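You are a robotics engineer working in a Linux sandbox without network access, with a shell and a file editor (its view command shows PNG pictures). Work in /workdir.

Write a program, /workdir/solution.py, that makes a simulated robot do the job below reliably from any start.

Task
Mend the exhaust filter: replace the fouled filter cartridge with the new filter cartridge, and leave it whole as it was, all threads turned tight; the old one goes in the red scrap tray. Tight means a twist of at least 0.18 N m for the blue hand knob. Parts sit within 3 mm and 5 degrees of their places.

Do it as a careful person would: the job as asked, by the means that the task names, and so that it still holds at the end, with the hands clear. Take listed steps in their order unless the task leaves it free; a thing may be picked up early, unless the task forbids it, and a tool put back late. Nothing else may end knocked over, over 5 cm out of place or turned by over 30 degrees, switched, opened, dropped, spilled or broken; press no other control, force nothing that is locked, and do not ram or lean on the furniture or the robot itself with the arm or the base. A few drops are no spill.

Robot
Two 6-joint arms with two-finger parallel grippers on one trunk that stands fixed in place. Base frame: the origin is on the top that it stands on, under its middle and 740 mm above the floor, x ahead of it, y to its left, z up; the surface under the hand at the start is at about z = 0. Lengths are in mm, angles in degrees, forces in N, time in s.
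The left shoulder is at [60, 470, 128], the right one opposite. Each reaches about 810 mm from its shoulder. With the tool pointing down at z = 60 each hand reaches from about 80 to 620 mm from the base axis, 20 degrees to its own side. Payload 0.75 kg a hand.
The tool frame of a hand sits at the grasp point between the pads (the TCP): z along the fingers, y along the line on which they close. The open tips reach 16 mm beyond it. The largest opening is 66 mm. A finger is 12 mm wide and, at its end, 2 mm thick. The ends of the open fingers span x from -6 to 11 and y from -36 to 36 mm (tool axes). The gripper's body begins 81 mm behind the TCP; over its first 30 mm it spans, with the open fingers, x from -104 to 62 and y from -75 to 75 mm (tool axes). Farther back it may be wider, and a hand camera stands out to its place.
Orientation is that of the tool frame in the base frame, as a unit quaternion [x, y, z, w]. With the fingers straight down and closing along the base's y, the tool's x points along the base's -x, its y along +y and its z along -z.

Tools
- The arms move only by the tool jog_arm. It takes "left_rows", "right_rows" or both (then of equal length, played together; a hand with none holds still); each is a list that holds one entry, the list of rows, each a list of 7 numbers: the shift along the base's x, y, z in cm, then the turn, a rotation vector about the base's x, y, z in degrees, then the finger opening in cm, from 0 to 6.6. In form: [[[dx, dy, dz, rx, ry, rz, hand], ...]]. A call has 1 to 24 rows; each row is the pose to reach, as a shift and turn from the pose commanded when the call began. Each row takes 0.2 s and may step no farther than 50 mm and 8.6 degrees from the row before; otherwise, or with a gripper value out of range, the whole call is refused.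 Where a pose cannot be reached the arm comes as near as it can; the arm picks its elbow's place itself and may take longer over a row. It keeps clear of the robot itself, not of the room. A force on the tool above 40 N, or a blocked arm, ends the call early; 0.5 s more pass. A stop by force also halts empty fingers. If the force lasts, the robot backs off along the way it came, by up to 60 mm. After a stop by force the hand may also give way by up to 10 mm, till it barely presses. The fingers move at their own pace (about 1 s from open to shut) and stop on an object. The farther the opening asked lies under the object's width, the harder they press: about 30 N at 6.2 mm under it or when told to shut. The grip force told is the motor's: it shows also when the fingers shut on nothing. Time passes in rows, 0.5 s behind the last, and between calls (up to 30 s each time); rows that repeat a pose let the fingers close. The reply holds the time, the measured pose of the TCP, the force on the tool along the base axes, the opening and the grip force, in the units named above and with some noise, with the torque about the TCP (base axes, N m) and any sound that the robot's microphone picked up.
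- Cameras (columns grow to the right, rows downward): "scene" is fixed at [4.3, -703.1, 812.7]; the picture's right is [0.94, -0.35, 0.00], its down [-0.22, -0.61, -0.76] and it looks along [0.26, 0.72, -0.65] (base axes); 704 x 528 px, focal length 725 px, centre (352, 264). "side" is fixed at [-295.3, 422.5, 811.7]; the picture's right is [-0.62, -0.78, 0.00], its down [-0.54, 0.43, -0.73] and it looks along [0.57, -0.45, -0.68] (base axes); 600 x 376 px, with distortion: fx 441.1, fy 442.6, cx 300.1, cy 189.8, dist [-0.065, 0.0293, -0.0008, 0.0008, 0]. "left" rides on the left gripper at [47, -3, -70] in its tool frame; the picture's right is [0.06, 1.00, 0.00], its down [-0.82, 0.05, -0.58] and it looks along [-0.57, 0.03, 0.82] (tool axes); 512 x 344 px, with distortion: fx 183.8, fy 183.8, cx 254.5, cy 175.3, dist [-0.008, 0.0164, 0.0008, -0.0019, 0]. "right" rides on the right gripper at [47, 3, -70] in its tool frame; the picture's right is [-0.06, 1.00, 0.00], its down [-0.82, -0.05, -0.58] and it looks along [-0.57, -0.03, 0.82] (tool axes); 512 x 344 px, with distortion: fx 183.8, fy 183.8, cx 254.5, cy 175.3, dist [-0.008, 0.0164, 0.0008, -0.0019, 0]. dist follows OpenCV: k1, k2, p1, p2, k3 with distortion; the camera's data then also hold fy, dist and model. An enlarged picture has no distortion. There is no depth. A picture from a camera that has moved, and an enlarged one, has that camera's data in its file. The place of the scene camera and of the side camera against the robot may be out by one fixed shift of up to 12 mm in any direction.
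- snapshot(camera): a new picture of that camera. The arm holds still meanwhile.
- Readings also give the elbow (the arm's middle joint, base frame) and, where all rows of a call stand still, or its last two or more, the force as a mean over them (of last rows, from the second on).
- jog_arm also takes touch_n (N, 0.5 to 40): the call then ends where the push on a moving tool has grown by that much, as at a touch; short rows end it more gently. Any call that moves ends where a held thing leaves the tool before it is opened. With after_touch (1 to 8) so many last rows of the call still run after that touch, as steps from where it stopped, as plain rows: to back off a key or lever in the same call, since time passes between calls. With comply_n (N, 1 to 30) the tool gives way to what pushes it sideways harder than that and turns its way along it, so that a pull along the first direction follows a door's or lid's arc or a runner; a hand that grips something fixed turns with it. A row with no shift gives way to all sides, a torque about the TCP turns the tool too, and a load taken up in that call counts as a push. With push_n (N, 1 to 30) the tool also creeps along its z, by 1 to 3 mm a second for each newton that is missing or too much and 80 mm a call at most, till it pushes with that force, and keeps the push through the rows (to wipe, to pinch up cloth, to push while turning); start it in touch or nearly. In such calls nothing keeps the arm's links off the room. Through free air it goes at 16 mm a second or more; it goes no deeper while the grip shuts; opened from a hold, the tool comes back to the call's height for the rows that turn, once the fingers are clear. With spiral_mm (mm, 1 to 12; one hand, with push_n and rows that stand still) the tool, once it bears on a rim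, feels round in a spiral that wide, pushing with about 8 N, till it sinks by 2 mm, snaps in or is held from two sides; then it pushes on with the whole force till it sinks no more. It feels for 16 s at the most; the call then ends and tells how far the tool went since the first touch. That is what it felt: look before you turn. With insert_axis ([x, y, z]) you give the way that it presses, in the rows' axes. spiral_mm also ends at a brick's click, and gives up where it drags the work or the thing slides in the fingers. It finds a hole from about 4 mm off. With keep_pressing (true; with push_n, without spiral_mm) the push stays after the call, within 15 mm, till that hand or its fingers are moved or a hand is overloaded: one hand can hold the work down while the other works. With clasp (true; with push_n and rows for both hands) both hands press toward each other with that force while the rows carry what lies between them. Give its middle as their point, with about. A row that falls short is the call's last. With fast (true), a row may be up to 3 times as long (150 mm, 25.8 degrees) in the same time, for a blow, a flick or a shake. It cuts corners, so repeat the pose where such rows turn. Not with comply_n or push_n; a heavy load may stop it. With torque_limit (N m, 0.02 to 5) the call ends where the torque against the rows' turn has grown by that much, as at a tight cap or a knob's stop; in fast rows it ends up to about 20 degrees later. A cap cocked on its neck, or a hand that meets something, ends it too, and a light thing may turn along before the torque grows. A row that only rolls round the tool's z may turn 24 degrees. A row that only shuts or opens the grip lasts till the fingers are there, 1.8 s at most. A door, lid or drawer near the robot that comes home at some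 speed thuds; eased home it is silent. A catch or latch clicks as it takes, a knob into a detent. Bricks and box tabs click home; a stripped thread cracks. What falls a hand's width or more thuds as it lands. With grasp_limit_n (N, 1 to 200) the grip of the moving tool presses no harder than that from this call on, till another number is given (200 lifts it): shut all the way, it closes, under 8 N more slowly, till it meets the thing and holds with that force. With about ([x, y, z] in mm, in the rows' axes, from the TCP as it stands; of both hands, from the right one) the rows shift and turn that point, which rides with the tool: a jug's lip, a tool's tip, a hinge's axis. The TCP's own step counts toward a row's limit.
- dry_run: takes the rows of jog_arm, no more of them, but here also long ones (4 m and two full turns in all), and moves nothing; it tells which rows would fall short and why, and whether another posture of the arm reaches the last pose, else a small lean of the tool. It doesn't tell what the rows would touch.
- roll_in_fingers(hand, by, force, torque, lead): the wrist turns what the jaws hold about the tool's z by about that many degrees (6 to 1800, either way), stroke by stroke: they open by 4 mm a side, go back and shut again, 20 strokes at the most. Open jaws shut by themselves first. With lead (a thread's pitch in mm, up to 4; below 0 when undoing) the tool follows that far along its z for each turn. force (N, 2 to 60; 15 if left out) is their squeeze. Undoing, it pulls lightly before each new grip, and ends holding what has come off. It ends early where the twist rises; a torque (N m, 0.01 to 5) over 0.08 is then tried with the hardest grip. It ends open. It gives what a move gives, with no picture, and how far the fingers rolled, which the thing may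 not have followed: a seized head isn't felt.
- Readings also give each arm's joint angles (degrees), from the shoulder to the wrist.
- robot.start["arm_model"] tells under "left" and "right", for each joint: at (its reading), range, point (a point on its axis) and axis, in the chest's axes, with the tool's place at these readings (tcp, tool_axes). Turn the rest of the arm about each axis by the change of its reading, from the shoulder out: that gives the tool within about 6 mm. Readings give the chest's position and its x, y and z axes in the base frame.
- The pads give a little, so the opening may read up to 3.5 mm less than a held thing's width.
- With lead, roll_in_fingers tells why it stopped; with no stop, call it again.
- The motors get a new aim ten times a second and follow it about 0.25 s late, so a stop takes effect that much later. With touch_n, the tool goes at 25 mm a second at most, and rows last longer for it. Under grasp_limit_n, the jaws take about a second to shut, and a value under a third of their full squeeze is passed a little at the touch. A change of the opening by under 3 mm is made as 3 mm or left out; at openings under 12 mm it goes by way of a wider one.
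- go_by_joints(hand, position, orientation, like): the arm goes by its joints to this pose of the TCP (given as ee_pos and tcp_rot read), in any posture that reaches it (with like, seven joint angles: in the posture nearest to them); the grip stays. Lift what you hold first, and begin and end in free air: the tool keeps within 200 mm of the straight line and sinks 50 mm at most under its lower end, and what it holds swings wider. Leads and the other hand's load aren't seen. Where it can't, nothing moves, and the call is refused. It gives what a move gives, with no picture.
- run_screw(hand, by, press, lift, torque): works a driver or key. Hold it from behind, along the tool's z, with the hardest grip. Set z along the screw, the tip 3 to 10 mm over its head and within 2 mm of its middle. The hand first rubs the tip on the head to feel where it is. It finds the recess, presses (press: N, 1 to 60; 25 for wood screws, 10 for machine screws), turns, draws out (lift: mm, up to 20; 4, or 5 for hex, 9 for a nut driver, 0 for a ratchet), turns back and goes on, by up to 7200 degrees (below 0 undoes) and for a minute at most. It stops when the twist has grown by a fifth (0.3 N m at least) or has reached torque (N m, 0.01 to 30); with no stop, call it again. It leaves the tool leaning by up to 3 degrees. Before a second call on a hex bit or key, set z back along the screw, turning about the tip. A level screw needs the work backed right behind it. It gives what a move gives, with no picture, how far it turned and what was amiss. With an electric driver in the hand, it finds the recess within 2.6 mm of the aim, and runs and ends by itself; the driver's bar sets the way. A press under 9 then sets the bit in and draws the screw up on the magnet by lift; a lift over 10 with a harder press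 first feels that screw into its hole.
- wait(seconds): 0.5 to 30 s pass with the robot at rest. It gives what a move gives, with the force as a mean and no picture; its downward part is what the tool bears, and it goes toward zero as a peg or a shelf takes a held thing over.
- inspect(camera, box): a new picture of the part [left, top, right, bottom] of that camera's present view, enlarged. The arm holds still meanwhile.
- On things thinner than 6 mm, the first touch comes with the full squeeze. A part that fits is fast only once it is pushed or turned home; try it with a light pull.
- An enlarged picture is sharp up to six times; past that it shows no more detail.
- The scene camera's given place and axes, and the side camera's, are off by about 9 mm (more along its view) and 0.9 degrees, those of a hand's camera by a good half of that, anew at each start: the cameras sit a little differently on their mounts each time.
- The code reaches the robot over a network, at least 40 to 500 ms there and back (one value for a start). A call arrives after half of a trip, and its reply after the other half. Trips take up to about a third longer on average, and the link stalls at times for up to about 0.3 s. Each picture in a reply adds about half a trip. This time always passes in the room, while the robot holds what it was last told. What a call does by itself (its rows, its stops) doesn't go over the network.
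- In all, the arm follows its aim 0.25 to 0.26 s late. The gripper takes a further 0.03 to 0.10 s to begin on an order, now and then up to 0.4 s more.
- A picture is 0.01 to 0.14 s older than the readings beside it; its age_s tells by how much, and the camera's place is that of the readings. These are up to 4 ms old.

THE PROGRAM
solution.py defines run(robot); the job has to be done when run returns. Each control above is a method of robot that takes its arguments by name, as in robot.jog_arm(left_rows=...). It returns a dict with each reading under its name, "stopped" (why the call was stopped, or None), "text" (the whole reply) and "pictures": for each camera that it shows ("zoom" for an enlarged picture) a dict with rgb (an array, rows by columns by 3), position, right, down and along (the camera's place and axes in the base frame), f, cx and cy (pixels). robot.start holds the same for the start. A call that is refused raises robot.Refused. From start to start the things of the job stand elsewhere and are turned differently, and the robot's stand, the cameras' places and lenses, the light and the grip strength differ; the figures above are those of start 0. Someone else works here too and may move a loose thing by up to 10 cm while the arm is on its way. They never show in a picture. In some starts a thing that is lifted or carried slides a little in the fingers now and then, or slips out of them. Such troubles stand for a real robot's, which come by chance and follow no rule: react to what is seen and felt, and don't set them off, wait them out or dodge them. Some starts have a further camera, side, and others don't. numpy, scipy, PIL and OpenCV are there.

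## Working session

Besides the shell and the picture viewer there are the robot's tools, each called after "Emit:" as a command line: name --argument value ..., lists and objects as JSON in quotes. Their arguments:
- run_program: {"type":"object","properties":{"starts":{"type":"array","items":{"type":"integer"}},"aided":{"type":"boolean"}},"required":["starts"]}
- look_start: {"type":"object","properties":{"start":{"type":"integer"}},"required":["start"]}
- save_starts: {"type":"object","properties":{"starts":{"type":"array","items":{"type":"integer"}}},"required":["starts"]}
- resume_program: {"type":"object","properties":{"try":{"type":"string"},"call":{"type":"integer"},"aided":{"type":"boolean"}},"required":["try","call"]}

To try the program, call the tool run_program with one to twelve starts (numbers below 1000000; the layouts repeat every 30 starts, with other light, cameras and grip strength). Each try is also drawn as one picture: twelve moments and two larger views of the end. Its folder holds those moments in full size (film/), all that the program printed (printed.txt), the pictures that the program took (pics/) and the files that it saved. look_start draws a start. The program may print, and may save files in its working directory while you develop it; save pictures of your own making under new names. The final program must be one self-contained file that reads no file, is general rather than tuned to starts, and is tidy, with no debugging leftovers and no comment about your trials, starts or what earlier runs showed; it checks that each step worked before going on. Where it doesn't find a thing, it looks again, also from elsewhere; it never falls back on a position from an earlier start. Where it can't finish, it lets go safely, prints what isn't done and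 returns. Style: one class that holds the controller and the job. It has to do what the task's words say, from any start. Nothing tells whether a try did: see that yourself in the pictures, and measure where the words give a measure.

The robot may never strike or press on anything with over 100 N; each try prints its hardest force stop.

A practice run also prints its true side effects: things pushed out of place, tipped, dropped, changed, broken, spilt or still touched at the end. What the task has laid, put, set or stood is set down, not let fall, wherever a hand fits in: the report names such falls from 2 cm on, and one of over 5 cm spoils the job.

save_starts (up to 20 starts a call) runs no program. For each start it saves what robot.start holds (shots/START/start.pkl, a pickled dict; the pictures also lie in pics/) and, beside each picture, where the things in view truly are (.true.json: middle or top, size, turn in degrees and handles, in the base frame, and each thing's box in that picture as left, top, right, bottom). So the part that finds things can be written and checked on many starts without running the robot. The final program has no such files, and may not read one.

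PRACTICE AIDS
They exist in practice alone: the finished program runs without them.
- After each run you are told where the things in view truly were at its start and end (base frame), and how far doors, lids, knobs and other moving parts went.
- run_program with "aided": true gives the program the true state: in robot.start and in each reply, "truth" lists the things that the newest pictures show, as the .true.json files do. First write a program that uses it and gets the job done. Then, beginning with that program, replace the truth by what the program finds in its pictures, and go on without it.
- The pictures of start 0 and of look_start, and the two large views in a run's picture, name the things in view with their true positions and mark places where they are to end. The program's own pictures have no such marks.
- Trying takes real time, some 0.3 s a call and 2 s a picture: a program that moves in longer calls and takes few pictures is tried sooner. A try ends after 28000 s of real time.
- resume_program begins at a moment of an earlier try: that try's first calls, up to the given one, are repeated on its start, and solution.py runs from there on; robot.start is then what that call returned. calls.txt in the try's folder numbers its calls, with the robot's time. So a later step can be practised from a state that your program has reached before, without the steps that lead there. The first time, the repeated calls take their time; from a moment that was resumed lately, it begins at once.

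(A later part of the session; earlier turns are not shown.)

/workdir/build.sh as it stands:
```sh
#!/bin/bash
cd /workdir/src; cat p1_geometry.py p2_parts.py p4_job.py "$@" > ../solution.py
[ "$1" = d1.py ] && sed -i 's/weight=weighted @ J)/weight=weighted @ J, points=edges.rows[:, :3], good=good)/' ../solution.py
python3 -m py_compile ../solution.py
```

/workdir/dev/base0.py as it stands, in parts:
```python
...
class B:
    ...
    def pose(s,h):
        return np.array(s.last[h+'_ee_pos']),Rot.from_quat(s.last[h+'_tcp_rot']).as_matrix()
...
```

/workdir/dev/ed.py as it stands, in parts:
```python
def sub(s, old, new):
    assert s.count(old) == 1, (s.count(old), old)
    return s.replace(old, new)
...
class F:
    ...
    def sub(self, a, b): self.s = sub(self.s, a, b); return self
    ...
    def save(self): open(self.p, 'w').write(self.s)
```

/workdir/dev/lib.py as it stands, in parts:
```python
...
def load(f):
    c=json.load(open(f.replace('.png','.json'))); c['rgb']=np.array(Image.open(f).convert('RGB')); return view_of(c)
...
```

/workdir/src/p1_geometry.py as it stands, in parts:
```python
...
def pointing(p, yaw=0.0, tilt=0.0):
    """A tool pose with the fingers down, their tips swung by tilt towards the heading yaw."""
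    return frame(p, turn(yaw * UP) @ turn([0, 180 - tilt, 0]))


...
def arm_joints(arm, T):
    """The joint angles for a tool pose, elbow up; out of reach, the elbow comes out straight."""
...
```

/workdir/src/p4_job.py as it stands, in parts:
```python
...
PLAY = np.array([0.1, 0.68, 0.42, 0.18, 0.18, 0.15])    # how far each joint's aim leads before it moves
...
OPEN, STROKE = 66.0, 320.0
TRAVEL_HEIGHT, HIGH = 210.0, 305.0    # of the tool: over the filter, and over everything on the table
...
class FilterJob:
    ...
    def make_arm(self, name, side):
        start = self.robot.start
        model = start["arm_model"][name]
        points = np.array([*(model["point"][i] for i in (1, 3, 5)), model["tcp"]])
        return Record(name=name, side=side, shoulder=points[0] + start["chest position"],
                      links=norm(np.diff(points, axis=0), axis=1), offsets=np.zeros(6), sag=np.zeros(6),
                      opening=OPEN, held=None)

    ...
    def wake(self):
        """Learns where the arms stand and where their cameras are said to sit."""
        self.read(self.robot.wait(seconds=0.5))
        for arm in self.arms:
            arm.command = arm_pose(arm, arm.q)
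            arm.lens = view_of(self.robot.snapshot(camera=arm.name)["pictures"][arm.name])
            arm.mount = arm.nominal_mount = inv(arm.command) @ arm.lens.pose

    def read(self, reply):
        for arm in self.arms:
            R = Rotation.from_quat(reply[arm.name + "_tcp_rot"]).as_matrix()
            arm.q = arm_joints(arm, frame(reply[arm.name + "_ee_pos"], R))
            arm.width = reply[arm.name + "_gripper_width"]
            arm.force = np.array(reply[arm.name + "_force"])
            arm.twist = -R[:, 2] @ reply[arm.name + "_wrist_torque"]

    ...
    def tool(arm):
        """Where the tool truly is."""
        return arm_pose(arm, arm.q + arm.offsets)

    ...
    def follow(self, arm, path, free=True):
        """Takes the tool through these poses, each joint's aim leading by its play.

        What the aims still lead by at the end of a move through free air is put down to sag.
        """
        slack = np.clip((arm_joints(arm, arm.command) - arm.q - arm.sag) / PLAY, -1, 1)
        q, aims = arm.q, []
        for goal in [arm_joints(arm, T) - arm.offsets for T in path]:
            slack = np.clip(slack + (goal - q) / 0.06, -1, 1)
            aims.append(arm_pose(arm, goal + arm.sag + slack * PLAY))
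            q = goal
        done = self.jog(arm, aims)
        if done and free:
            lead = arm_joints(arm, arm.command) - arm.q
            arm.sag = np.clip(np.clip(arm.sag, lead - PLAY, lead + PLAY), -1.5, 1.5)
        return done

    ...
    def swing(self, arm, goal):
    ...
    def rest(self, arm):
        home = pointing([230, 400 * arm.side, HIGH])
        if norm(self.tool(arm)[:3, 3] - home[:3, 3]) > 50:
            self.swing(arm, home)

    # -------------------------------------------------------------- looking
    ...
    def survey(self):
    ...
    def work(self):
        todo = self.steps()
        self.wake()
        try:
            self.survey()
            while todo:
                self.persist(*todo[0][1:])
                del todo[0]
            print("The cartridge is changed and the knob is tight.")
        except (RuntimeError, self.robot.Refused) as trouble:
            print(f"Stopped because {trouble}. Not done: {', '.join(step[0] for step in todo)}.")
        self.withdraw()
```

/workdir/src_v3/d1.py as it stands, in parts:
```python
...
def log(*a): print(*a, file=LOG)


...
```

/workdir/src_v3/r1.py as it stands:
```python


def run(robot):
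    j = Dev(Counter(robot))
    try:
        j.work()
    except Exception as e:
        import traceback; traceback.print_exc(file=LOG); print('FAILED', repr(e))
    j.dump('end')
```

```bash
cd /workdir; cat src/d1.py; cat runs/034_*/log.txt | cut -c1-200 | head -80
```

```text
import pickle, time
from PIL import Image
np.set_printoptions(precision=2, suppress=True, linewidth=170)


def overlay(v, fits, s=1):
    im = cv2.resize(np.clip(v.rgb + (v.clear[..., None] == 0) * np.array([0, 15, 30]), 0, 255).astype(np.uint8), None, fx=s, fy=s, interpolation=cv2.INTER_CUBIC)
    for f in fits:
        for p, g in zip((f[0] + .5) * s, f[1]):
            cv2.circle(im, (int(p[0]), int(p[1])), 0 if s == 1 else 1, (0, 255, 0) if g else (255, 0, 0), -1)
    return im


class Counter:
    def __init__(self, robot, n=0): self.robot, self.n, self.start, self.Refused = robot, n, robot.start, robot.Refused

    def __getattr__(self, name):
        def call(**k):
            self.n += 1
            return getattr(self.robot, name)(**k)
        return call


LOG = open('log.txt', 'w', buffering=1)
def log(*a): print(*a, file=LOG)


_match = match
JOB = []
def match(view, shape, priors, span, spread, others=()):
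    r = _match(view, shape, priors, span, spread, others)
    self, prior = JOB[0], priors[len(priors) // 2]
    name = [n for n in ('KNOB', 'BASE', 'DOME', 'CARTRIDGE') if globals()[n] is shape][0]
    if hasattr(r, 'points'):
        view.fits.append((project(view, put(r.pose, r.points)), r.good))
    Image.fromarray(overlay(view, view.fits[-2:])).save('o%03d.jpg' % view.number, quality=92)
    if self.verbose:
        log('  v%d %s sup %.2f sh %.2f d %s at %s lean %.1f' % (view.number, name, r.support, r.shown, change_to(prior, r.pose, shape.middle)[:3].round(1), r.pose[:3, 3].round(1), lean_of(r.pose)))
        pickle.dump(dict(rgb=view.rgb.astype(np.uint8), f=view.f, centre=view.centre, dist=view.dist, pose=view.pose, clear=view.clear, name=name, priors=priors, others=others, held=view.held, base=self.base, fit=r.pose, spread=spread, span=span), open('m%03d.pkl' % view.number, 'wb'))
    return r


class Dev(FilterJob):
    def __init__(self, robot):
        super().__init__(robot); JOB.append(self)

    def turn_knob(self, arm, angle, *a, **k):
        r = super().turn_knob(arm, angle, *a, **k)
        if abs(angle) < 100: log('  turn %.0f q %.0f twist %.2f z %.2f' % (angle, arm.q[5], arm.twist, self.knob.pose[2, 3]))
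        return r

    def find_tray(self, *a):
        super().find_tray(*a); log('  tray', self.tray[:2, 3], round(yaw_of(self.tray)))

    def recover(self, part):
        import sys; log('RECOVER', repr(sys.exception()), self.robot.n); 'dropped' in repr(sys.exception()) or print('>', sys.exception())
        self.dump('recover'); super().recover(part)

    count = 0
    t = 0

    def read(self, reply):
        super().read(reply)
        self.t = reply['t']; self.reply = reply
        if reply['stopped']: log('   STOP %.0f:' % self.t, reply['stopped'][:140])
        for line in reply['text'].split('\n'):
            if 'sound' in line.lower() or 'heard' in line.lower(): log('   SOUND %.0f' % self.t, line[:160])

    def look(self, arm, points=None):
        v = super().look(arm, points)
        self.count += 1; v.number = self.count; v.fits = []
        v.held = arm.held.name if arm.held else None
        if points is None and self.verbose: pickle.dump(dict(rgb=v.rgb.astype(np.uint8), f=v.f, centre=v.centre, dist=v.dist, pose=v.pose, clear=v.clear), open('s%03d.pkl' % v.number, 'wb'))
        return v

    verbose = False

    def find_filter(self, views):
        if not super().find_filter(views): return False
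        for a in self.arms: log(a.name, a.offsets, change_to(a.nominal_mount, a.mount))
        log('base', self.base[:2, 3], 'sightings', len(self.sightings))
        self.verbose = True
        for v in views: pickle.dump(dict(rgb=v.rgb.astype(np.uint8), f=v.f, centre=v.centre, dist=v.dist, pose=self.camera_of(v), clear=v.clear), open('s%03d.pkl' % v.number, 'wb'))
        return True

    def settle(self, arm, goal, point=(0, 0, 0), *a, **k):
        n = self.robot.n
        ok = super().settle(arm, goal, point, *a, **k)
        log('  settle', ok, self.robot.n - n, change_to(goal, self.tool(arm), point)[:5].round(1), 'z %.0f' % goal[2, 3])
        return ok

    def press(self, arm, goal, depth, *a, **k):
        r = super().press(arm, goal, depth, *a, **k)
        log('  press %.0f short %.1f' % (depth, r), change_to(goal, self.tool(arm))[:3], 'F', arm.force, 'foot', self.pose_of(arm.held)[:3, 3] if arm.held else '')
        return r

    def plan_pick(self, part, place):
        t = time.process_time()
        way = super().plan_pick(part, place)
        if way is None: return None
        arm, yaw, tilt = way.arm, way.yaw, way.tilt
        log('  plan', part.name, arm.name, way.along, put(part.pose, part.shape.middle), 'lean %.0f tilt %.0f yaw %.0f sway %.0f cpu %.1f' % (lean_of(part.pose), tilt, yaw, way.sway, time.process_time() - t))
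        return way

    def locate(self, part, *a):
        t = time.process_time()
        log('LOCATE', part.name, self.robot.n)
        super().locate(part, *a)
        log('  located', put(part.pose, part.shape.middle), 'lean %.0f heading %.0f low %.1f cpu %.1f' % (lean_of(part.pose), heading_of(part.pose), lowest(part.shape, part.pose), time.process_time() - t))

    def set_down(self, arm, place):
        T = place @ inv(arm.grip)
        log('  set_down', place[:3, 3], 'lean %.0f tool tilt %.0f' % (lean_of(place), 180 - lean_of(T)))
        return super().set_down(arm, place)

    def set_fingers(self, arm, opening, *a):
        super().set_fingers(arm, opening, *a)
        if opening == 0: log('  width %.1f' % arm.width)

    def dump(self, name):
        robot, self.robot = self.robot, None
        sightings, self.sightings = self.sightings, []
        pickle.dump({k: v for k, v in self.__dict__.items() if k != 'clutter_field'}, open('state_%s_%d.pkl' % (name, robot.n), 'wb'))
        self.robot, self.sightings = robot, sightings


def traced(name):
    def method(self, *a, **k):
        log('%s  call %d t %.0f' % (name.upper(), self.robot.n, self.t), *[x.name for x in a if hasattr(x, 'name')])
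        self.dump(name)
        return getattr(FilterJob, name)(self, *a, **k)
    setattr(Dev, name, method)


for _name in ('unscrew', 'shove', 'pick', 'set_aside', 'scrap', 'thread', 'screw', 'tighten'):
    if hasattr(FilterJob, _name): traced(_name)
```

```bash
cd /workdir; ls runs | tail -5; cat runs/034_*/printed.txt | cut -c1-220 | head -80; cat dev/ed.py; cat dev/stats.py; cat L
```

```text
031_start85
031_start86
031_start87
032_start86
034_start86
left unsynced [-59.79  22.15  48.32  -0.16 110.41 -59.5 ]
   lead [ 0.32 -0.85  1.4  -0.95 -2.   -0.35] q [ -60.12   23.01   46.92    0.79  112.41 -159.65]
   lead [ 0.26 -0.79  0.75 -0.54 -0.41  0.31] q [-60.05  22.95  47.57   0.38 110.81 -80.31]
   lead [-0.34 -0.78  0.48  0.82 -0.41  0.29] q [-59.45  22.94  47.84  -0.97 110.81  -0.29]
   lead [-0.51 -0.98  1.48  0.86 -2.11  0.15] q [-59.28  23.14  46.84  -1.01 112.52  79.85]
   lead [-0.03 -1.45  2.16 -0.41 -2.57  0.41] q [-59.76  23.6   46.16   0.25 112.98 159.59]
   lead [-0.49 -1.07  0.63  1.04 -0.66 -0.54] q [-59.3   23.23  47.7   -1.2  111.07   0.54]
   lead [ 0.26 -0.73  1.07 -0.91 -1.54  0.01] q [ -60.05   22.89   47.25    0.75  111.95 -160.01]
   lead [-0.32 -0.75  0.22  0.83 -0.44  0.22] q [-59.47  22.9   48.1   -0.99 110.85  -0.22]
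t: 16.9 16.9 None
synced [ 1.3  -3.8  -9.5  -1.37  0.92  0.46] [ 0.1  -1.52  0.11  0.06 -0.25 -0.34]
still [ 1.3  -3.7  -9.5  -1.26  0.92  0.46]
still [ 1.2  -3.6  -9.5  -1.26  0.92  0.46]
   lead [-0.04 -1.37 -0.22  0.13  0.18 -0.5 ] q [ -58.38   18.74   56.42   -0.13  106.25 -159.86]
   lead [ 0.01 -1.32 -0.21 -0.09 -0.03  0.42] q [-58.43  18.69  56.41   0.09 106.46 -80.78]
   lead [-0.02 -1.26 -0.29  0.03  0.11  0.41] q [-58.4   18.63  56.49  -0.03 106.32  -0.76]
   lead [-0.07 -1.19 -0.42 -0.07 -0.01  0.43] q [-58.35  18.56  56.62   0.07 106.44  79.22]
   lead [-0.09 -1.23 -0.34  0.02  0.11  0.28] q [-58.33  18.6   56.54  -0.02 106.32 159.37]
   lead [-0.04 -1.16 -0.4   0.03 -0.13 -0.38] q [-58.38  18.53  56.6   -0.03 106.56   0.02]
   lead [-0.01 -1.17 -0.33 -0.05 -0.1  -0.26] q [ -58.41   18.54   56.53    0.05  106.53 -160.09]
   lead [-0.05 -1.09 -0.43  0.14 -0.11  0.57] q [-58.37  18.46  56.64  -0.14 106.54  -0.93]
right unsynced [ 61.01  38.29  23.09  -0.17 119.59  60.7 ]
   lead [-0.1  -3.58  6.62  0.87 -4.99  0.2 ] q [  61.01   41.94   16.37   -0.86  124.56 -160.21]
   lead [ 0.11 -3.95  5.81 -0.8  -4.43  0.19] q [ 60.79  42.31  17.18   0.81 124.01 -80.2 ]
   lead [ 0.11 -1.63  1.62 -1.16 -1.26  0.21] q [ 60.79  39.99  21.37   1.17 120.84  -0.22]
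   lead [-0.11 -1.15  0.42  0.51 -0.26  0.32] q [ 61.02  39.51  22.57  -0.5  119.84  79.66]
   lead [-0.36 -1.43  2.89  1.33 -2.43  0.64] q [ 61.27  39.79  20.1   -1.32 122.   159.34]
   lead [ 0.15 -0.77  1.14 -1.07 -1.02 -0.8 ] q [ 60.76  39.13  21.85   1.08 120.6    0.78]
   lead [-0.22 -3.46  6.02  0.86 -4.67 -0.29] q [  61.13   41.82   16.97   -0.85  124.25 -159.72]
   lead [ 0.2  -1.72  1.29 -1.23 -0.94 -0.09] q [ 60.71  40.08  21.7    1.24 120.52   0.08]
t: 49.8 49.8 None
synced [  1.6    4.7  -14.3    1.83   0.92  -0.46] [-0.18 -1.85 -0.03  0.14 -0.16  0.33]
still [  1.6    4.6  -14.3    1.83   0.92  -0.34]
still [  1.6    4.4  -14.2    1.83   0.92  -0.34]
   lead [-0.1  -1.74 -0.04  0.   -0.17 -0.16] q [  60.01   33.05   36.12   -0.    112.79 -159.61]
   lead [-0.13 -1.49 -0.34  0.12 -0.13  0.25] q [ 60.04  32.79  36.42  -0.12 112.74 -80.02]
   lead [-0.1  -1.47 -0.31  0.16 -0.03  0.44] q [ 60.01  32.77  36.39  -0.16 112.65  -0.21]
   lead [-0.15 -1.39 -0.72  0.17  0.34  0.31] q [ 60.06  32.69  36.8   -0.17 112.28  79.92]
   lead [-0.1  -1.42 -0.57  0.06  0.14  0.26] q [ 60.01  32.72  36.65  -0.06 112.48 159.97]
   lead [-0.1  -1.18 -0.96 -0.03  0.29 -0.71] q [ 60.01  32.48  37.04   0.03 112.33   0.94]
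   lead [-0.02 -1.36 -0.46  0.   -0.13 -0.3 ] q [  59.93   32.67   36.54   -0.    112.75 -159.47]
   lead [-0.05 -1.19 -0.62  0.23  0.11  0.51] q [ 59.96  32.5   36.7   -0.23 112.51  -0.28]
def sub(s, old, new):
    assert s.count(old) == 1, (s.count(old), old)
    return s.replace(old, new)
def between(s, a, b, new):
    i = s.index(a); j = s.index(b, i) if b else len(s)
    return s[:i] + new + s[j:]
class F:
    def __init__(self, name): self.p = '/workdir/src/' + name; self.s = open(self.p).read()
    def sub(self, a, b): self.s = sub(self.s, a, b); return self
    def between(self, a, b, c): self.s = between(self.s, a, b, c); return self
    def save(self): open(self.p, 'w').write(self.s)
import re,sys,collections,numpy as np
sup=collections.defaultdict(list); seat=collections.defaultdict(list); retries=[]
for r in sys.argv[1:]:
    L=open(r+'/log.txt').read().split('\n'); step='survey'; part=''; base=None; last=None; presses=0
    for l in L+['END']:
        if re.match(r'[A-Z]',l):
            if step=='THREAD' and last: seat[last[0]].append((last[1]-46,last[1]-46-base,presses,r[-2:]))
            step=l.split()[0]; last=None; presses=0
        if l.startswith('  press'): presses+=1
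        m=re.match(r'  v\d+ (\w+) sup ([\d.]+) sh ([\d.]+) d \[(.*?)\] at \[(.*?)\]',l)
        if m:
            z=float(m[5].split()[2])
            sup[step,m[1]].append((float(m[2]),float(m[3]),r[-2:]))
            if m[1]=='BASE': base=z
            else: last=(m[1],z)
for k,v in sorted(sup.items()):
    v=sorted(v); print(k,len(v),'sup',[(a,c) for a,b,c in v[:3]],'shown',sorted((b,c) for a,b,c in v)[:2])
for k,v in seat.items():
    print(k,'abs',np.round(sorted(a[0] for a in v),1)); print('  rel',np.round(sorted(a[1] for a in v),1),'presses',[a[2:] for a in v if a[2]!=2])
#!/bin/bash
cut -c1-160 /workdir/runs/$1/log.txt | grep -v '^    [a-z~ ]\|^  File'
```

```bash
cd /workdir; python3 - <<'E'
import pickle,glob,numpy as np
np.set_printoptions(precision=2,suppress=True,linewidth=200)
rows=[]
for f in sorted(glob.glob('shots/*/start.pkl'),key=lambda s:int(s.split('/')[1])):
    s=pickle.load(open(f,'rb'))
    rows.append(np.r_[int(f.split('/')[1]),s['left_ee_pos'],s['left_tcp_rot'][1],s['left_joint angles'][3],s['right_ee_pos'],s['right_tcp_rot'][1],s['right_joint angles'][3]])
r=np.array(rows); print(len(r)); print(r[:30])
E
```

```text
33
[[   0.   270.7  228.   340.2    1.    71.6  301.1 -470.3  325.     1.    90.9]
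 [   1.   293.6  197.1  312.6    1.    69.9  278.8  -76.1  311.7    1.    33.9]
 [   2.   280.4   69.5  311.1    1.    28.9  255.1 -135.3  312.5    1.    62. ]
 [   3.   300.7  469.8  324.8    1.    90.9  293.  -197.8  313.1    1.    70.2]
 [   4.   271.5  227.7  313.1    1.    78.9  300.4 -469.8  325.3    1.    90.9]
 [   5.   279.9   71.7  311.6    1.    30.6  306.2 -176.   312.7    1.    63.1]
 [   6.   300.8  469.7  331.6    1.    89.3  286.  -208.   334.9    1.    66.9]
 [   7.   292.3  198.7  312.4    1.    70.5  301.  -470.1  325.     1.    90.9]
 [   8.   267.3  110.3  311.8    1.    52.2  260.3 -124.4  334.6    1.    49.9]
 [   9.   308.   283.6  313.2    1.    81.3  300.8 -470.3  324.9    1.    90.9]
 [  10.   278.8   76.1  311.8    1.    33.9  282.1 -213.   340.1    1.    66.9]
 [  11.   261.   123.1  312.     1.    57.5  275.   -89.6  311.8    1.    42.2]
 [  12.   269.4  103.2  311.8    1.    49.2  307.3 -174.5  312.2    1.    62.5]
 [  13.   337.1  325.7  313.2    1.    80.8  300.7 -470.2  325.1    1.    90.9]
 [  14.   264.   116.9  311.9    1.    55.1  271.6  -97.4  312.2    1.    46.4]
 [  15.   300.8  469.8  325.2    1.    90.9  325.  -347.5  313.2    1.    84.9]
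 [  16.   274.3   90.1  311.9    1.    42.6  300.  -187.   343.6    1.    56.6]
 [  17.   295.6  194.6  335.4    1.    62.1  271.3  -98.5  312.     1.    46.9]
 [  18.   264.8  116.   312.2    1.    54.6  266.4 -111.2  311.8    1.    52.8]
 [  19.   294.   196.9  312.4    1.    69.8  281.9  -62.5  311.4    1.    20.3]
 [  20.   259.7  126.7  311.8    1.    58.9  300.7 -469.3  325.1    1.    90.9]
 [  21.   305.9  177.   312.6    1.    63.3  279.3  -75.   311.3    1.    33. ]
 [  22.   300.7  469.5  325.1    1.    90.9  360.9 -370.5  313.2    1.    79.8]
 [  23.   300.4  469.8  324.5    1.    91.   352.3 -393.3  313.5    1.    82.9]
 [  24.   276.8   82.6  311.8    1.    38.4  308.6 -171.4  312.2    1.    61.7]
 [  25.   287.1  304.6  313.8    1.    87.   300.6 -469.7  325.     1.    90.9]
 [  26.   260.8  123.8  311.8    1.    57.7  271.5  -97.4  312.     1.    46.5]
 [  27.   300.7  469.8  324.4    1.    91.   280.7 -215.6  313.3    1.    75.5]
 [  28.   297.6  190.9  312.3    1.    68.   300.5 -469.8  324.9    1.    90.9]
 [  29.   290.4  202.7  339.4    1.    63.6  300.4 -469.8  325.2    1.    90.9]]
```

```bash
cd /workdir; python3 - <<'E'
import sys; sys.path.insert(0,'dev')
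from ed import F
f=F('p4_job.py')
f.sub('''                      opening=OPEN, held=None)''','''                      home=pointing([230, 400 * side, HIGH]), opening=OPEN, held=None)''')
f.sub('''lead + PLAY), -1.5, 1.5)''','''lead + PLAY), -3, 3)''')
f.sub('''        home = pointing([230, 400 * arm.side, HIGH])
        if norm(self.tool(arm)[:3, 3] - home[:3, 3]) > 50:
            self.swing(arm, home)
''','''        if norm((self.tool(arm) - arm.home)[:3, 3]) > 50:
            self.swing(arm, arm.home)

    def go_home(self, arm):
        """Rests the arm and gives its motors an absolute aim, so that later rows count from a known pose."""
        self.rest(arm)
        with suppress(self.robot.Refused):
            self.read(self.robot.go_by_joints(
                hand=arm.name, position=arm.home[:3, 3].tolist(), like=self.robot.start[arm.name + "_joint angles"],
                orientation=Rotation.from_matrix(arm.home[:3, :3]).as_quat().tolist()))
            arm.command = arm.home
''')
f.sub('''        try:
            self.survey()
''','''        try:
            for arm in self.arms:
                self.go_home(arm)
            self.survey()
''')
f.save()
f=F('d1.py')
f.sub('''        if abs(angle) < 100: log(''','''        if abs(angle) >= 100: log('  lead', (arm_joints(arm, arm.command) - arm.q).round(2), 'sag', arm.sag.round(2))
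        if abs(angle) < 100: log(''')
f.save()
E
./build.sh d1.py r1.py; awk 'length>120' src/p4_job.py; diff src_v3/p4_job.py src/p4_job.py
```

```text
40c40
<                       opening=OPEN, held=None)
---
>                       home=pointing([230, 400 * side, HIGH]), opening=OPEN, held=None)
122c122
<             arm.sag = np.clip(np.clip(arm.sag, lead - PLAY, lead + PLAY), -1.5, 1.5)
---
>             arm.sag = np.clip(np.clip(arm.sag, lead - PLAY, lead + PLAY), -3, 3)
194,196c194,204
<         home = pointing([230, 400 * arm.side, HIGH])
<         if norm(self.tool(arm)[:3, 3] - home[:3, 3]) > 50:
<             self.swing(arm, home)
---
>         if norm((self.tool(arm) - arm.home)[:3, 3]) > 50:
>             self.swing(arm, arm.home)
> 
>     def go_home(self, arm):
>         """Rests the arm and gives its motors an absolute aim, so that later rows count from a known pose."""
>         self.rest(arm)
>         with suppress(self.robot.Refused):
>             self.read(self.robot.go_by_joints(
>                 hand=arm.name, position=arm.home[:3, 3].tolist(), like=self.robot.start[arm.name + "_joint angles"],
>                 orientation=Rotation.from_matrix(arm.home[:3, :3]).as_quat().tolist()))
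>             arm.command = arm.home
960a969,970
>             for arm in self.arms:
>                 self.go_home(arm)
```

Emit:
run_program --starts '[86,88]'

```text
start 86: the program ran to its end; ended at 574 s after 301 calls; force stops 0; side effects: none; picture: runs/035_start86/film.png
truly, at the start (base frame, mm): new filter cartridge middle [280.0, -105.0, 37.0], turned -19.0 degrees; steel filter dome middle [285.0, -20.0, 92.0], turned -90.0 degrees; blue hand knob middle [285.0, -20.0, 150.0], turned -90.0 degrees; scrap top [305.0, 265.0, 4.0], turned -90.0 degrees; filter leaflet middle [509.0, -105.0, 133.0], turned -84.0 degrees; red scrap tray middle [305.0, 265.0, 18.0], turned -90.0 degrees
truly, at the end (base frame, mm): new filter cartridge middle [285.0, -20.0, 83.0], turned -107.0 degrees; steel filter dome middle [285.0, -20.0, 92.0], turned -90.0 degrees; blue hand knob middle [285.0, -20.0, 150.0], turned -32.0 degrees; fouled filter cartridge middle [305.0, 269.0, 41.0], turned -29.0 degrees; scrap top [305.0, 265.0, 4.0], turned -90.0 degrees; red scrap tray middle [305.0, 265.0, 18.0], turned -90.0 degrees
The cartridge is changed and the knob is tight.

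start 88: the program ran to its end; ended at 601 s after 304 calls; force stops 0; side effects: none; picture: runs/035_start88/film.png
truly, at the start (base frame, mm): new filter cartridge middle [215.0, -110.0, 37.0], turned -55.0 degrees; steel filter dome middle [285.0, 30.0, 92.0], turned -90.0 degrees; blue hand knob middle [285.0, 30.0, 150.0], turned -90.0 degrees; scrap top [305.0, 315.0, 4.0], turned -90.0 degrees; red scrap tray middle [305.0, 315.0, 18.0], turned -90.0 degrees; filter leaflet middle [449.0, -93.0, 133.0], turned -83.0 degrees
truly, at the end (base frame, mm): new filter cartridge middle [285.0, 30.0, 83.0], turned -25.0 degrees; steel filter dome middle [285.0, 30.0, 92.0], turned -76.0 degrees; blue hand knob middle [285.0, 30.0, 150.0], turned -24.0 degrees; fouled filter cartridge middle [305.0, 317.0, 41.0], turned -90.0 degrees; scrap top [305.0, 315.0, 4.0], turned -90.0 degrees; red scrap tray middle [305.0, 315.0, 18.0], turned -90.0 degrees; filter leaflet middle [449.0, -93.0, 133.0], turned -83.0 degrees
> the dome is not where it was
The cartridge is changed and the knob is tight.
```

```bash
cd /workdir; ./L 035_start86 | grep -v '^  v[0-9]' | cut -c1-130; 
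```

```text
left [-1.75  0.53  0.13  6.94  1.27 -1.22] [-4.3   0.55  1.02 -0.16  0.18 -0.02]
right [-0.03  1.29 -2.56  1.96  0.34  0.04] [-0.97 -4.53  3.75  0.31 -0.31 -0.08]
base [284.72 -12.3 ] sightings 16
  tray [300. 276.] 90
LOCATE new cartridge 36
  located [280.51 -98.78  36.57] lean 0 heading 69 low -0.4 cpu 14.2
UNSCREW  call 41 t 111
  settle True 1 [-0.6  0.4  0.7 -0.1 -0.4] z 160
  width 34.3
  lead [ 0.24 -1.86 -0.17 -0.1   0.27 -0.64] sag [ 0.16 -1.81  0.33 -0.01 -0.64 -0.2 ]
  settle True 2 [-0.7  0.9  0.8 -0.2  0.3] z 161
  width 34.3
  lead [-0.03 -0.57 -0.29 -0.26 -0.07 -0.66] sag [-0.25 -1.19 -0.14 -0.01 -0.16 -0.07]
  settle True 2 [-0.7  0.4  0.2  0.4  0.2] z 162
  width 33.7
  lead [-0.02 -0.7  -0.22  0.19 -0.41 -0.44] sag [-0.05 -1.07 -0.2   0.11  0.1   0.19]
  settle True 2 [-0.5 -0.7 -1.3  0.3 -0.3] z 163
  width 33.7
  lead [-0.1  -1.92 -0.66 -0.04 -0.08 -0.41] sag [-0.05 -1.46 -0.22  0.11  0.07  0.21]
  press -8 short 7.9 [-0.03 -0.08  0.13] F [ -2.3  -4.7 -10. ] foot [284.26 -11.94 141.7 ]
  press -13 short 12.9 [-0.05 -0.12  0.08] F [ -1.6  -3.8 -27. ] foot [284.19 -12.1  141.65]
  settle True 1 [-0.  -0.5 -0.4  0.3 -0.2] z 164
  width 34.0
  lead [-0.03 -1.91 -0.15 -0.37  0.04 -0.5 ] sag [-0.05 -1.59 -0.08 -0.11 -0.21  0.21]
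  press -8 short 7.9 [-0.02 -0.04  0.05] F [-3.5 -6.  -8.4] foot [284.24 -11.82 142.29]
  press -13 short 13.0 [ 0.03 -0.05  0.04] F [ -2.5  -5.7 -22.6] foot [284.21 -12.09 142.26]
  settle True 1 [-0.3 -0.9  0.2  0.1 -0. ] z 164
  width 34.3
  lead [ 0.07 -1.95 -0.07 -0.16 -0.03 -0.5 ] sag [-0.04 -1.59 -0.08 -0.11 -0.21  0.21]
  press -8 short 8.0 [-0.01  0.07 -0.03] F [-1.8 -3.6 -7.1] foot [284.34 -11.37 142.9 ]
  press -13 short 13.0 [ 0.04 -0.05 -0.05] F [ -3.6  -7.1 -15.4] foot [284.27 -11.77 142.87]
  settle True 1 [-0.1 -0.4  0.7  0.1  0.2] z 165
  width 34.3
  lead [ 0.05 -1.7  -0.36 -0.    0.2  -0.2 ] sag [ 0.03 -1.59 -0.08 -0.11 -0.21  0.21]
  press -8 short 2.1 [ 0.05 -0.42  5.89] F [-2.5 -5.  -3.3] foot [284.57 -12.25 149.76]
SET_ASIDE  call 92 t 212 right
  set_down [144. -76.   0.] lean 0 tool tilt 1
  settle True 1 [-0.5 -1.9 -2.3  0.1 -0. ] z 68
  press -10 short 1.9 [-0.41 -1.3   8.07] F [-0.4  2.3  2.4] foot [143.61 -77.36   8.06]
  press 2 short 2.3 [-0.54 -1.36  0.28] F [-0.1 -2.8 16.5] foot [143.52 -77.48   0.27]
PICK  call 103 t 235 dome
  plan dome right 64 [284.72 -12.3   92.  ] lean 0 tilt 0 yaw 0 sway 0 cpu 0.7
  settle True 2 [ 0.   0.2 -1.3 -0.1 -0. ] z 164
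  settle True 2 [ 0.1 -0.6 -1.4 -0.1 -0.2] z 110
  width 47.5
SET_ASIDE  call 115 t 254 right
  set_down [ 196. -164.    0.] lean 0 tool tilt 0
  settle True 1 [ 0.1 -1.9 -1.3  0.3 -0. ] z 106
  press -10 short 0.8 [-2.06 -1.16  9.17] F [0.6 1.  0.6] foot [ 193.92 -165.58    9.17]
  press 2 short 4.1 [-2.22 -1.09  2.13] F [-2.5 -4.2 16.8] foot [ 193.8  -165.28    2.13]
PICK  call 125 t 270 fouled cartridge
  plan fouled cartridge left 60 [284.72 -12.3   83.  ] lean 0 tilt 8 yaw -60 sway 0 cpu 0.9
  settle True 1 [ 0.9  0.2 -0.8  0.  -0. ] z 147
  settle True 1 [-0.3 -0.1  2.4  0.  -0.3] z 107
  width 31.0
SCRAP  call 136 t 292 left
  tray [301.6  276.44] 92
  set_down [301.6  276.44   4.  ] lean 0 tool tilt 8
  settle True 1 [-1.9  1.8 -3.3 -0.3  0.2] z 111
  press -10 short 1.7 [-0.71  1.21  8.34] F [ 1.4 -1.   2.5] foot [300.73 277.7   12.34]
  press 2 short 2.3 [-1.24  1.44  0.29] F [-2.9  2.5 17.3] foot [300.74 277.65   4.29]
  tray [300. 276.] 90
PICK  call 151 t 316 new cartridge
  plan new cartridge right 60 [280.51 -98.78  36.57] lean 0 tilt 16 yaw 90 sway 0 cpu 0.6
  settle True 1 [-0.6 -0.4 -1.2 -0.1  0.1] z 102
  settle False 4 [ 1.7 -0.2  1.   0.1 -0.2] z 62
  width 30.4
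THREAD  call 164 t 339 right
  settle True 1 [-0.3  0.1 -1.2  0.1  0. ] z 218
  settle True 2 [-0.6 -0.2 -1.2  0.2  0. ] z 149
  press -16 short 2.6 [ 0.23 -0.01 18.64] F [-0.4  1.7  1.9] foot [285.76 -10.45  66.14]
  press 5 short 4.1 [ 0.21  0.54 -0.88] F [0.4 2.4 7.3] foot [285.76  -9.78  46.63]
PICK  call 181 t 363 dome
  plan dome right 64 [ 193.69 -166.96   49.31] lean 0 tilt 8 yaw 0 sway 0 cpu 0.7
  settle True 1 [-0.2 -0.5 -1.1  0.2  0.1] z 122
  settle True 1 [-1.1 -0.2  0.1 -0.1  0. ] z 68
  width 47.5
THREAD  call 191 t 380 right
  settle True 2 [-0.5 -0.8 -1.1  0.5  0.3] z 219
  settle True 2 [-0.3 -0.6  3.  -0.3 -0.2] z 133
  press 0 short 0.4 [0.66 0.62 0.36] F [-3.6 -6.2  4.3] foot [285.81 -10.53  46.91]
  press 5 short 4.7 [ 0.86  1.41 -0.35] F [ 0.3  1.2 11.9] foot [286.14  -9.6   46.21]
PICK  call 209 t 403 knob
  plan knob right 22 [143.96 -78.5   13.39] lean 0 tilt 0 yaw -30 sway 0 cpu 0.8
  settle False 4 [-0.1  3.1  1.8 -0.4  0.4] z 52
  settle True 3 [-0.9  1.   0.1  0.1  0.2] z 22
  width 33.3
SCREW  call 224 t 425 right
  settle True 1 [ 0.4  0.7 -0.   0.1  0.1] z 174
  settle True 6 [ 0.6  0.2 -0.7  0.2 -0. ] z 171
  press 5 short 5.0 [ 0.82  0.42 -0.02] F [3.5 9.4 8.5] foot [285.49 -11.66 143.48]
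  press -8 short 8.0 [-0.04  0.01  0.  ] F [ -5.5 -10.3 -10.1] foot [285.19 -12.49 138.72]
  press -13 short 13.0 [ 0.03 -0.18  0.02] F [ -2.2  -3.4 -23.7] foot [285.17 -12.87 138.76]
  settle True 2 [ 0.5 -0.3 -1.6  0.1 -0.1] z 165
  width 34.0
  lead [-0.13 -2.17 -0.47  0.09 -0.1   0.57] sag [-0.19 -1.41 -0.19  0.08 -0.17  0.01]
  settle False 5 [ 0.5 -1.8  0.6 -0.2 -0.3] z 164
  width 34.0
  lead [-0.02 -1.08 -0.08 -0.01 -0.54  0.62] sag [-0.13 -1.22 -0.28  0.09  0.38 -0.09]
  settle False 5 [-0.7  0.7  3.6  0.2  0.1] z 163
  width 34.3
  lead [ 0.19 -0.71 -0.35 -0.08 -0.35  0.47] sag [ 0.11 -1.03 -1.09 -0.1   0.16  0.19]
  settle True 3 [-0.2  0.1 -1.5  0.1  0. ] z 162
  width 33.0
  lead [ 0.2  -2.07 -0.76  0.32  0.08  0.52] sag [ 0.12 -1.4  -0.51  0.05  0.   -0.37]
TIGHTEN  call 274 t 511 right
  settle True 1 [-0.  -0.2  1.9  0.   0.3] z 161
  width 34.3
  turn 60 q -101 twist -0.00 z 139.09
  turn 60 q -41 twist 0.04 z 138.93
  turn 60 q 19 twist 0.07 z 138.76
  turn 60 q 79 twist 0.05 z 138.60
  turn 60 q 139 twist 0.07 z 138.43
  settle True 1 [ 0.6 -0.3  0.8 -0.1 -0.1] z 160
  width 34.3
  turn 60 q -101 twist 0.05 z 138.26
  turn 60 q -41 twist 0.03 z 138.10
  turn 60 q 19 twist 0.08 z 137.93
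  turn 60 q 79 twist 0.01 z 137.76
   STOP 562: stopped in row 9 (right hand): the torque grew by the amount asked; the commanded pose is now the measured one
  turn 60 q 111 twist -0.21 z 137.67
  turn 3 q 111 twist 0.28 z 137.67
  turn 3 q 113 twist 0.30 z 137.67
  turn 3 q 116 twist 0.37 z 137.66
  turn 3 q 118 twist 0.45 z 137.65
```

```bash
cd /workdir; ./L 035_start88 | grep -B6 -A12 RECOVER | cut -c1-150; for r in 031_* 035_*; do :; done; for r in runs/031_* runs/035_*; do echo $r $(grep -c 'settle False' $r/log.txt) $(grep -c 'settle True' $r/log.txt) $(grep 'settle' $r/log.txt | awk '{s+=$3} END {print s}'); done
```

```text
  v39 CARTRIDGE sup 0.79 sh 0.85 d [ 0.5 -0.1 -0.6] at [287.   28.8  46.3] lean 1.8
PICK  call 180 t 366 dome
  plan dome left 64 [193.03 119.51  45.69] lean 0 tilt 0 yaw 15 sway 0 cpu 0.7
  v40 DOME sup 0.86 sh 1.00 d [-0.2 -0.4 -0.1] at [193.2 119.   -0.4] lean 0.5
  settle True 2 [-0.2  0.7 -2.5 -0.5  0.1] z 118
  v41 DOME sup 0.17 sh 1.00 d [7.9 1.8 3.1] at [201.3 120.7   2.7] lean 0.3
RECOVER LookupError('the dome is not where it was') 188
LOCATE dome 188
  v43 DOME sup 0.87 sh 1.00 d [ 1.4  1.1 -0.6] at [242.3 144.7  -0.6] lean 0.2
  located [242.16 144.63  45.36] lean 0 heading -150 low -0.7 cpu 1.5
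PICK  call 192 t 388 dome
  plan dome left 64 [242.16 144.63  45.36] lean 0 tilt 0 yaw 0 sway 0 cpu 0.8
  v44 DOME sup 0.81 sh 1.00 d [ 0.9 -1.  -0.2] at [244.1 143.5  -0.9] lean 1.3
  settle True 1 [ 0.8  1.   0.7  0.3 -0. ] z 117
  v45 DOME sup 0.84 sh 1.00 d [-2.   0.3  0.8] at [242.5 143.9  -0. ] lean 0.5
  settle True 1 [-0.5  1.2 -1.8 -0.   0.1] z 64
  width 46.8
  v46 DOME sup 0.86 sh 1.00 d [-0.6  1.2  0.5] at [242.5 146.5 161.8] lean 0.7
THREAD  call 201 t 406 left
runs/031_start75 2 30 61
runs/031_start76 5 28 80
runs/031_start78 12 21 103
runs/031_start79 11 22 96
runs/031_start80 10 22 86
runs/031_start81 10 23 98
runs/031_start82 3 29 68
runs/031_start83 3 29 58
runs/031_start84 10 24 96
runs/031_start85 1 31 55
runs/031_start86 33 17 236
runs/031_start87 3 29 80
runs/035_start86 4 28 64
runs/035_start88 1 32 58
```

Emit:
run_program --starts '[89,90,91,92,93,94,95,96,97,98,99,100]'

```text
start 89: the program ran to its end; ended at 621 s after 293 calls; force stops 0; side effects: none; picture: runs/036_start89/film.png
truly, at the start (base frame, mm): new filter cartridge middle [328.0, -201.0, 37.0], turned -133.0 degrees; steel filter dome middle [235.0, 30.0, 92.0], turned -90.0 degrees; blue hand knob middle [235.0, 30.0, 150.0], turned -90.0 degrees; scrap top [255.0, 315.0, 4.0], turned -90.0 degrees; filter leaflet middle [492.0, -7.0, 133.0], turned -91.0 degrees; red scrap tray middle [255.0, 315.0, 18.0], turned -90.0 degrees
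truly, at the end (base frame, mm): new filter cartridge middle [235.0, 30.0, 83.0], turned -15.0 degrees; steel filter dome middle [235.0, 29.0, 92.0], turned -91.0 degrees; blue hand knob middle [235.0, 30.0, 150.0], turned -24.0 degrees; fouled filter cartridge middle [256.0, 316.0, 41.0], turned 16.0 degrees; scrap top [255.0, 315.0, 4.0], turned -90.0 degrees; red scrap tray middle [255.0, 315.0, 18.0], turned -90.0 degrees
> the knob is not where it was
The cartridge is changed and the knob is tight.

start 90: the program ran to its end; ended at 557 s after 313 calls; force stops 1, the hardest at 40 N; side effects: none; picture: runs/036_start90/film.png
truly, at the start (base frame, mm): new filter cartridge middle [181.0, -83.0, 37.0], turned 89.0 degrees; steel filter dome middle [285.0, 30.0, 92.0], turned -90.0 degrees; blue hand knob middle [285.0, 30.0, 150.0], turned -90.0 degrees; scrap top [305.0, 315.0, 4.0], turned -90.0 degrees; red scrap tray middle [305.0, 315.0, 18.0], turned -90.0 degrees; filter leaflet middle [588.0, 97.0, 133.0], turned -77.0 degrees
truly, at the end (base frame, mm): new filter cartridge middle [285.0, 30.0, 83.0], turned 134.0 degrees; steel filter dome middle [286.0, 30.0, 92.0], turned -124.0 degrees; blue hand knob middle [285.0, 30.0, 151.0], turned 61.0 degrees; fouled filter cartridge middle [300.0, 319.0, 41.0], turned -91.0 degrees; scrap top [305.0, 315.0, 4.0], turned -90.0 degrees; red scrap tray middle [305.0, 315.0, 18.0], turned -90.0 degrees
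The cartridge is changed and the knob is tight.

start 91: the program ran to its end; ended at 597 s after 291 calls; force stops 0; side effects: none; picture: runs/036_start91/film.png
truly, at the start (base frame, mm): new filter cartridge middle [55.0, -68.0, 37.0], turned 166.0 degrees; steel filter dome middle [235.0, -20.0, 92.0], turned -90.0 degrees; blue hand knob middle [235.0, -20.0, 150.0], turned -90.0 degrees; scrap top [255.0, 265.0, 4.0], turned -90.0 degrees; filter leaflet middle [419.0, -165.0, 133.0], turned -87.0 degrees; red scrap tray middle [255.0, 265.0, 18.0], turned -90.0 degrees
truly, at the end (base frame, mm): new filter cartridge middle [235.0, -20.0, 83.0], turned 45.0 degrees; steel filter dome middle [235.0, -19.0, 92.0], turned -89.0 degrees; blue hand knob middle [235.0, -20.0, 150.0], turned -25.0 degrees; fouled filter cartridge middle [262.0, 264.0, 41.0], turned -14.0 degrees; scrap top [255.0, 265.0, 4.0], turned -90.0 degrees; red scrap tray middle [255.0, 265.0, 18.0], turned -90.0 degrees; filter leaflet middle [419.0, -165.0, 133.0], turned -87.0 degrees
The cartridge is changed and the knob is tight.

start 92: the program ran to its end; ended at 601 s after 278 calls; force stops 0; side effects: none; picture: runs/036_start92/film.png
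truly, at the start (base frame, mm): new filter cartridge middle [279.0, -26.0, 37.0], turned -93.0 degrees; steel filter dome middle [285.0, -120.0, 92.0], turned -90.0 degrees; blue hand knob middle [285.0, -120.0, 150.0], turned -90.0 degrees; scrap top [305.0, 165.0, 4.0], turned -90.0 degrees; filter leaflet middle [588.0, -50.0, 133.0], turned -110.0 degrees; red scrap tray middle [305.0, 165.0, 18.0], turned -90.0 degrees
truly, at the end (base frame, mm): new filter cartridge middle [285.0, -120.0, 83.0], turned 175.0 degrees; steel filter dome middle [286.0, -120.0, 92.0], turned -92.0 degrees; blue hand knob middle [285.0, -120.0, 150.0], turned 174.0 degrees; fouled filter cartridge middle [308.0, 166.0, 41.0], turned -14.0 degrees; scrap top [305.0, 165.0, 4.0], turned -90.0 degrees; red scrap tray middle [305.0, 165.0, 18.0], turned -90.0 degrees
The cartridge is changed and the knob is tight.

start 93: the program ran to its end; ended at 667 s after 306 calls; force stops 0; side effects: none; picture: runs/036_start93/film.png
truly, at the start (base frame, mm): new filter cartridge middle [190.0, -191.0, 37.0], turned 133.0 degrees; steel filter dome middle [185.0, -70.0, 92.0], turned -90.0 degrees; blue hand knob middle [185.0, -70.0, 150.0], turned -90.0 degrees; scrap top [205.0, 215.0, 4.0], turned -90.0 degrees; filter leaflet middle [451.0, -53.0, 133.0], turned -96.0 degrees; red scrap tray middle [205.0, 215.0, 18.0], turned -90.0 degrees
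truly, at the end (base frame, mm): new filter cartridge middle [185.0, -70.0, 83.0], turned 136.0 degrees; steel filter dome middle [185.0, -70.0, 92.0], turned -82.0 degrees; blue hand knob middle [185.0, -70.0, 150.0], turned -22.0 degrees; fouled filter cartridge middle [204.0, 216.0, 41.0], turned -15.0 degrees; scrap top [205.0, 215.0, 4.0], turned -90.0 degrees; red scrap tray middle [205.0, 215.0, 18.0], turned -90.0 degrees
> the dome has slipped
The cartridge is changed and the knob is tight.

start 94: the program ran to its end; ended at 603 s after 294 calls; force stops 0; side effects: none; picture: runs/036_start94/film.png
truly, at the start (base frame, mm): new filter cartridge middle [358.0, 94.0, 37.0], turned -144.0 degrees; steel filter dome middle [285.0, 30.0, 92.0], turned -90.0 degrees; blue hand knob middle [285.0, 30.0, 150.0], turned -90.0 degrees; scrap top [305.0, 315.0, 4.0], turned -90.0 degrees; red scrap tray middle [305.0, 315.0, 18.0], turned -90.0 degrees; filter leaflet middle [610.0, 127.0, 133.0], turned -99.0 degrees
truly, at the end (base frame, mm): new filter cartridge middle [285.0, 30.0, 83.0], turned -101.0 degrees; steel filter dome middle [284.0, 30.0, 92.0], turned -92.0 degrees; blue hand knob middle [285.0, 30.0, 150.0], turned -62.0 degrees; fouled filter cartridge middle [305.0, 320.0, 41.0], turned -101.0 degrees; scrap top [305.0, 315.0, 4.0], turned -90.0 degrees; red scrap tray middle [305.0, 315.0, 18.0], turned -90.0 degrees
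The cartridge is changed and the knob is tight.

start 95: the program ran to its end; ended at 593 s after 296 calls; force stops 0; side effects: none; picture: runs/036_start95/film.png
truly, at the start (base frame, mm): new filter cartridge middle [338.0, -181.0, 37.0], turned -145.0 degrees; steel filter dome middle [285.0, -120.0, 92.0], turned -90.0 degrees; blue hand knob middle [285.0, -120.0, 150.0], turned -90.0 degrees; scrap top [305.0, 165.0, 4.0], turned -90.0 degrees; filter leaflet middle [550.0, -90.0, 133.0], turned -84.0 degrees; red scrap tray middle [305.0, 165.0, 18.0], turned -90.0 degrees
truly, at the end (base frame, mm): new filter cartridge middle [285.0, -120.0, 83.0], turned 79.0 degrees; steel filter dome middle [285.0, -119.0, 92.0], turned -90.0 degrees; blue hand knob middle [285.0, -120.0, 150.0], turned 97.0 degrees; fouled filter cartridge middle [303.0, 164.0, 41.0], turned -16.0 degrees; scrap top [305.0, 165.0, 4.0], turned -90.0 degrees; red scrap tray middle [305.0, 165.0, 18.0], turned -90.0 degrees
> the dome is not where it was
The cartridge is changed and the knob is tight.

start 96: the program ran to its end; ended at 593 s after 287 calls; force stops 0; side effects: none; picture: runs/036_start96/film.png
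truly, at the start (base frame, mm): new filter cartridge middle [161.0, -214.0, 37.0], turned -103.0 degrees; steel filter dome middle [185.0, -70.0, 92.0], turned -90.0 degrees; blue hand knob middle [185.0, -70.0, 150.0], turned -90.0 degrees; scrap top [205.0, 215.0, 4.0], turned -90.0 degrees; filter leaflet middle [529.0, -61.0, 133.0], turned -97.0 degrees; red scrap tray middle [205.0, 215.0, 18.0], turned -90.0 degrees
truly, at the end (base frame, mm): new filter cartridge middle [185.0, -70.0, 83.0], turned -105.0 degrees; steel filter dome middle [185.0, -69.0, 92.0], turned -88.0 degrees; blue hand knob middle [185.0, -70.0, 150.0], turned -26.0 degrees; fouled filter cartridge middle [208.0, 218.0, 41.0], turned -17.0 degrees; scrap top [205.0, 215.0, 4.0], turned -90.0 degrees; red scrap tray middle [205.0, 215.0, 18.0], turned -90.0 degrees
The cartridge is changed and the knob is tight.

start 97: the program ran to its end; ended at 738 s after 364 calls; force stops 3, the hardest at 45 N; side effects: none; picture: runs/036_start97/film.png
truly, at the start (base frame, mm): new filter cartridge middle [246.0, 5.0, 37.0], turned -133.0 degrees; steel filter dome middle [185.0, -20.0, 92.0], turned -90.0 degrees; blue hand knob middle [185.0, -20.0, 150.0], turned -90.0 degrees; scrap top [205.0, 265.0, 4.0], turned -90.0 degrees; red scrap tray middle [205.0, 265.0, 18.0], turned -90.0 degrees; filter leaflet middle [513.0, -25.0, 133.0], turned -90.0 degrees
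truly, at the end (base frame, mm): new filter cartridge middle [185.0, -20.0, 83.0], turned 17.0 degrees; steel filter dome middle [185.0, -20.0, 92.0], turned 55.0 degrees; blue hand knob middle [185.0, -20.0, 152.0], turned 100.0 degrees; fouled filter cartridge middle [203.0, 266.0, 41.0], turned -30.0 degrees; scrap top [205.0, 265.0, 4.0], turned -90.0 degrees; red scrap tray middle [205.0, 265.0, 18.0], turned -90.0 degrees
> the knob is not between the fingers
> the dome is not where it was
> the dome is not where it was
> the knob is not between the fingers
The cartridge is changed and the knob is tight.

start 98: the program ran to its end; ended at 556 s after 283 calls; force stops 0; side effects: none; picture: runs/036_start98/film.png
truly, at the start (base frame, mm): new filter cartridge middle [287.0, -223.0, 37.0], turned -102.0 degrees; steel filter dome middle [185.0, -20.0, 92.0], turned -90.0 degrees; blue hand knob middle [185.0, -20.0, 150.0], turned -90.0 degrees; scrap top [205.0, 265.0, 4.0], turned -90.0 degrees; filter leaflet middle [454.0, -132.0, 133.0], turned -80.0 degrees; red scrap tray middle [205.0, 265.0, 18.0], turned -90.0 degrees
truly, at the end (base frame, mm): new filter cartridge middle [185.0, -20.0, 83.0], turned 168.0 degrees; steel filter dome middle [186.0, -20.0, 92.0], turned -89.0 degrees; blue hand knob middle [185.0, -20.0, 150.0], turned -19.0 degrees; fouled filter cartridge middle [204.0, 267.0, 41.0], turned 60.0 degrees; scrap top [205.0, 265.0, 4.0], turned -90.0 degrees; red scrap tray middle [205.0, 265.0, 18.0], turned -90.0 degrees; filter leaflet middle [454.0, -132.0, 133.0], turned -80.0 degrees
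The cartridge is changed and the knob is tight.

start 99: the program ran to its end; ended at 589 s after 308 calls; force stops 0; side effects: none; picture: runs/036_start99/film.png
truly, at the start (base frame, mm): new filter cartridge middle [191.0, 55.0, 37.0], turned 2.0 degrees; steel filter dome middle [235.0, -20.0, 92.0], turned -90.0 degrees; blue hand knob middle [235.0, -20.0, 150.0], turned -90.0 degrees; scrap top [255.0, 265.0, 4.0], turned -90.0 degrees; red scrap tray middle [255.0, 265.0, 18.0], turned -90.0 degrees; filter leaflet middle [461.0, -94.0, 133.0], turned -79.0 degrees
truly, at the end (base frame, mm): new filter cartridge middle [235.0, -20.0, 83.0], turned 32.0 degrees; steel filter dome middle [235.0, -19.0, 92.0], turned -95.0 degrees; blue hand knob middle [235.0, -20.0, 150.0], turned -105.0 degrees; fouled filter cartridge middle [258.0, 263.0, 41.0], turned -30.0 degrees; scrap top [255.0, 265.0, 4.0], turned -90.0 degrees; red scrap tray middle [255.0, 265.0, 18.0], turned -90.0 degrees; filter leaflet middle [461.0, -94.0, 133.0], turned -79.0 degrees
> the knob is not where it was
The cartridge is changed and the knob is tight.

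start 100: the program ran to its end; ended at 574 s after 277 calls; force stops 0; side effects: none; picture: runs/036_start100/film.png
truly, at the start (base frame, mm): new filter cartridge middle [301.0, -243.0, 37.0], turned 88.0 degrees; steel filter dome middle [235.0, -70.0, 92.0], turned -90.0 degrees; blue hand knob middle [235.0, -70.0, 150.0], turned -90.0 degrees; scrap top [255.0, 215.0, 4.0], turned -90.0 degrees; filter leaflet middle [508.0, -82.0, 133.0], turned -102.0 degrees; red scrap tray middle [255.0, 215.0, 18.0], turned -90.0 degrees
truly, at the end (base frame, mm): new filter cartridge middle [235.0, -70.0, 83.0], turned 14.0 degrees; steel filter dome middle [235.0, -71.0, 92.0], turned -90.0 degrees; blue hand knob middle [235.0, -70.0, 150.0], turned -33.0 degrees; fouled filter cartridge middle [248.0, 220.0, 41.0], turned -16.0 degrees; scrap top [255.0, 215.0, 4.0], turned -90.0 degrees; red scrap tray middle [255.0, 215.0, 18.0], turned -90.0 degrees
The cartridge is changed and the knob is tight.
```

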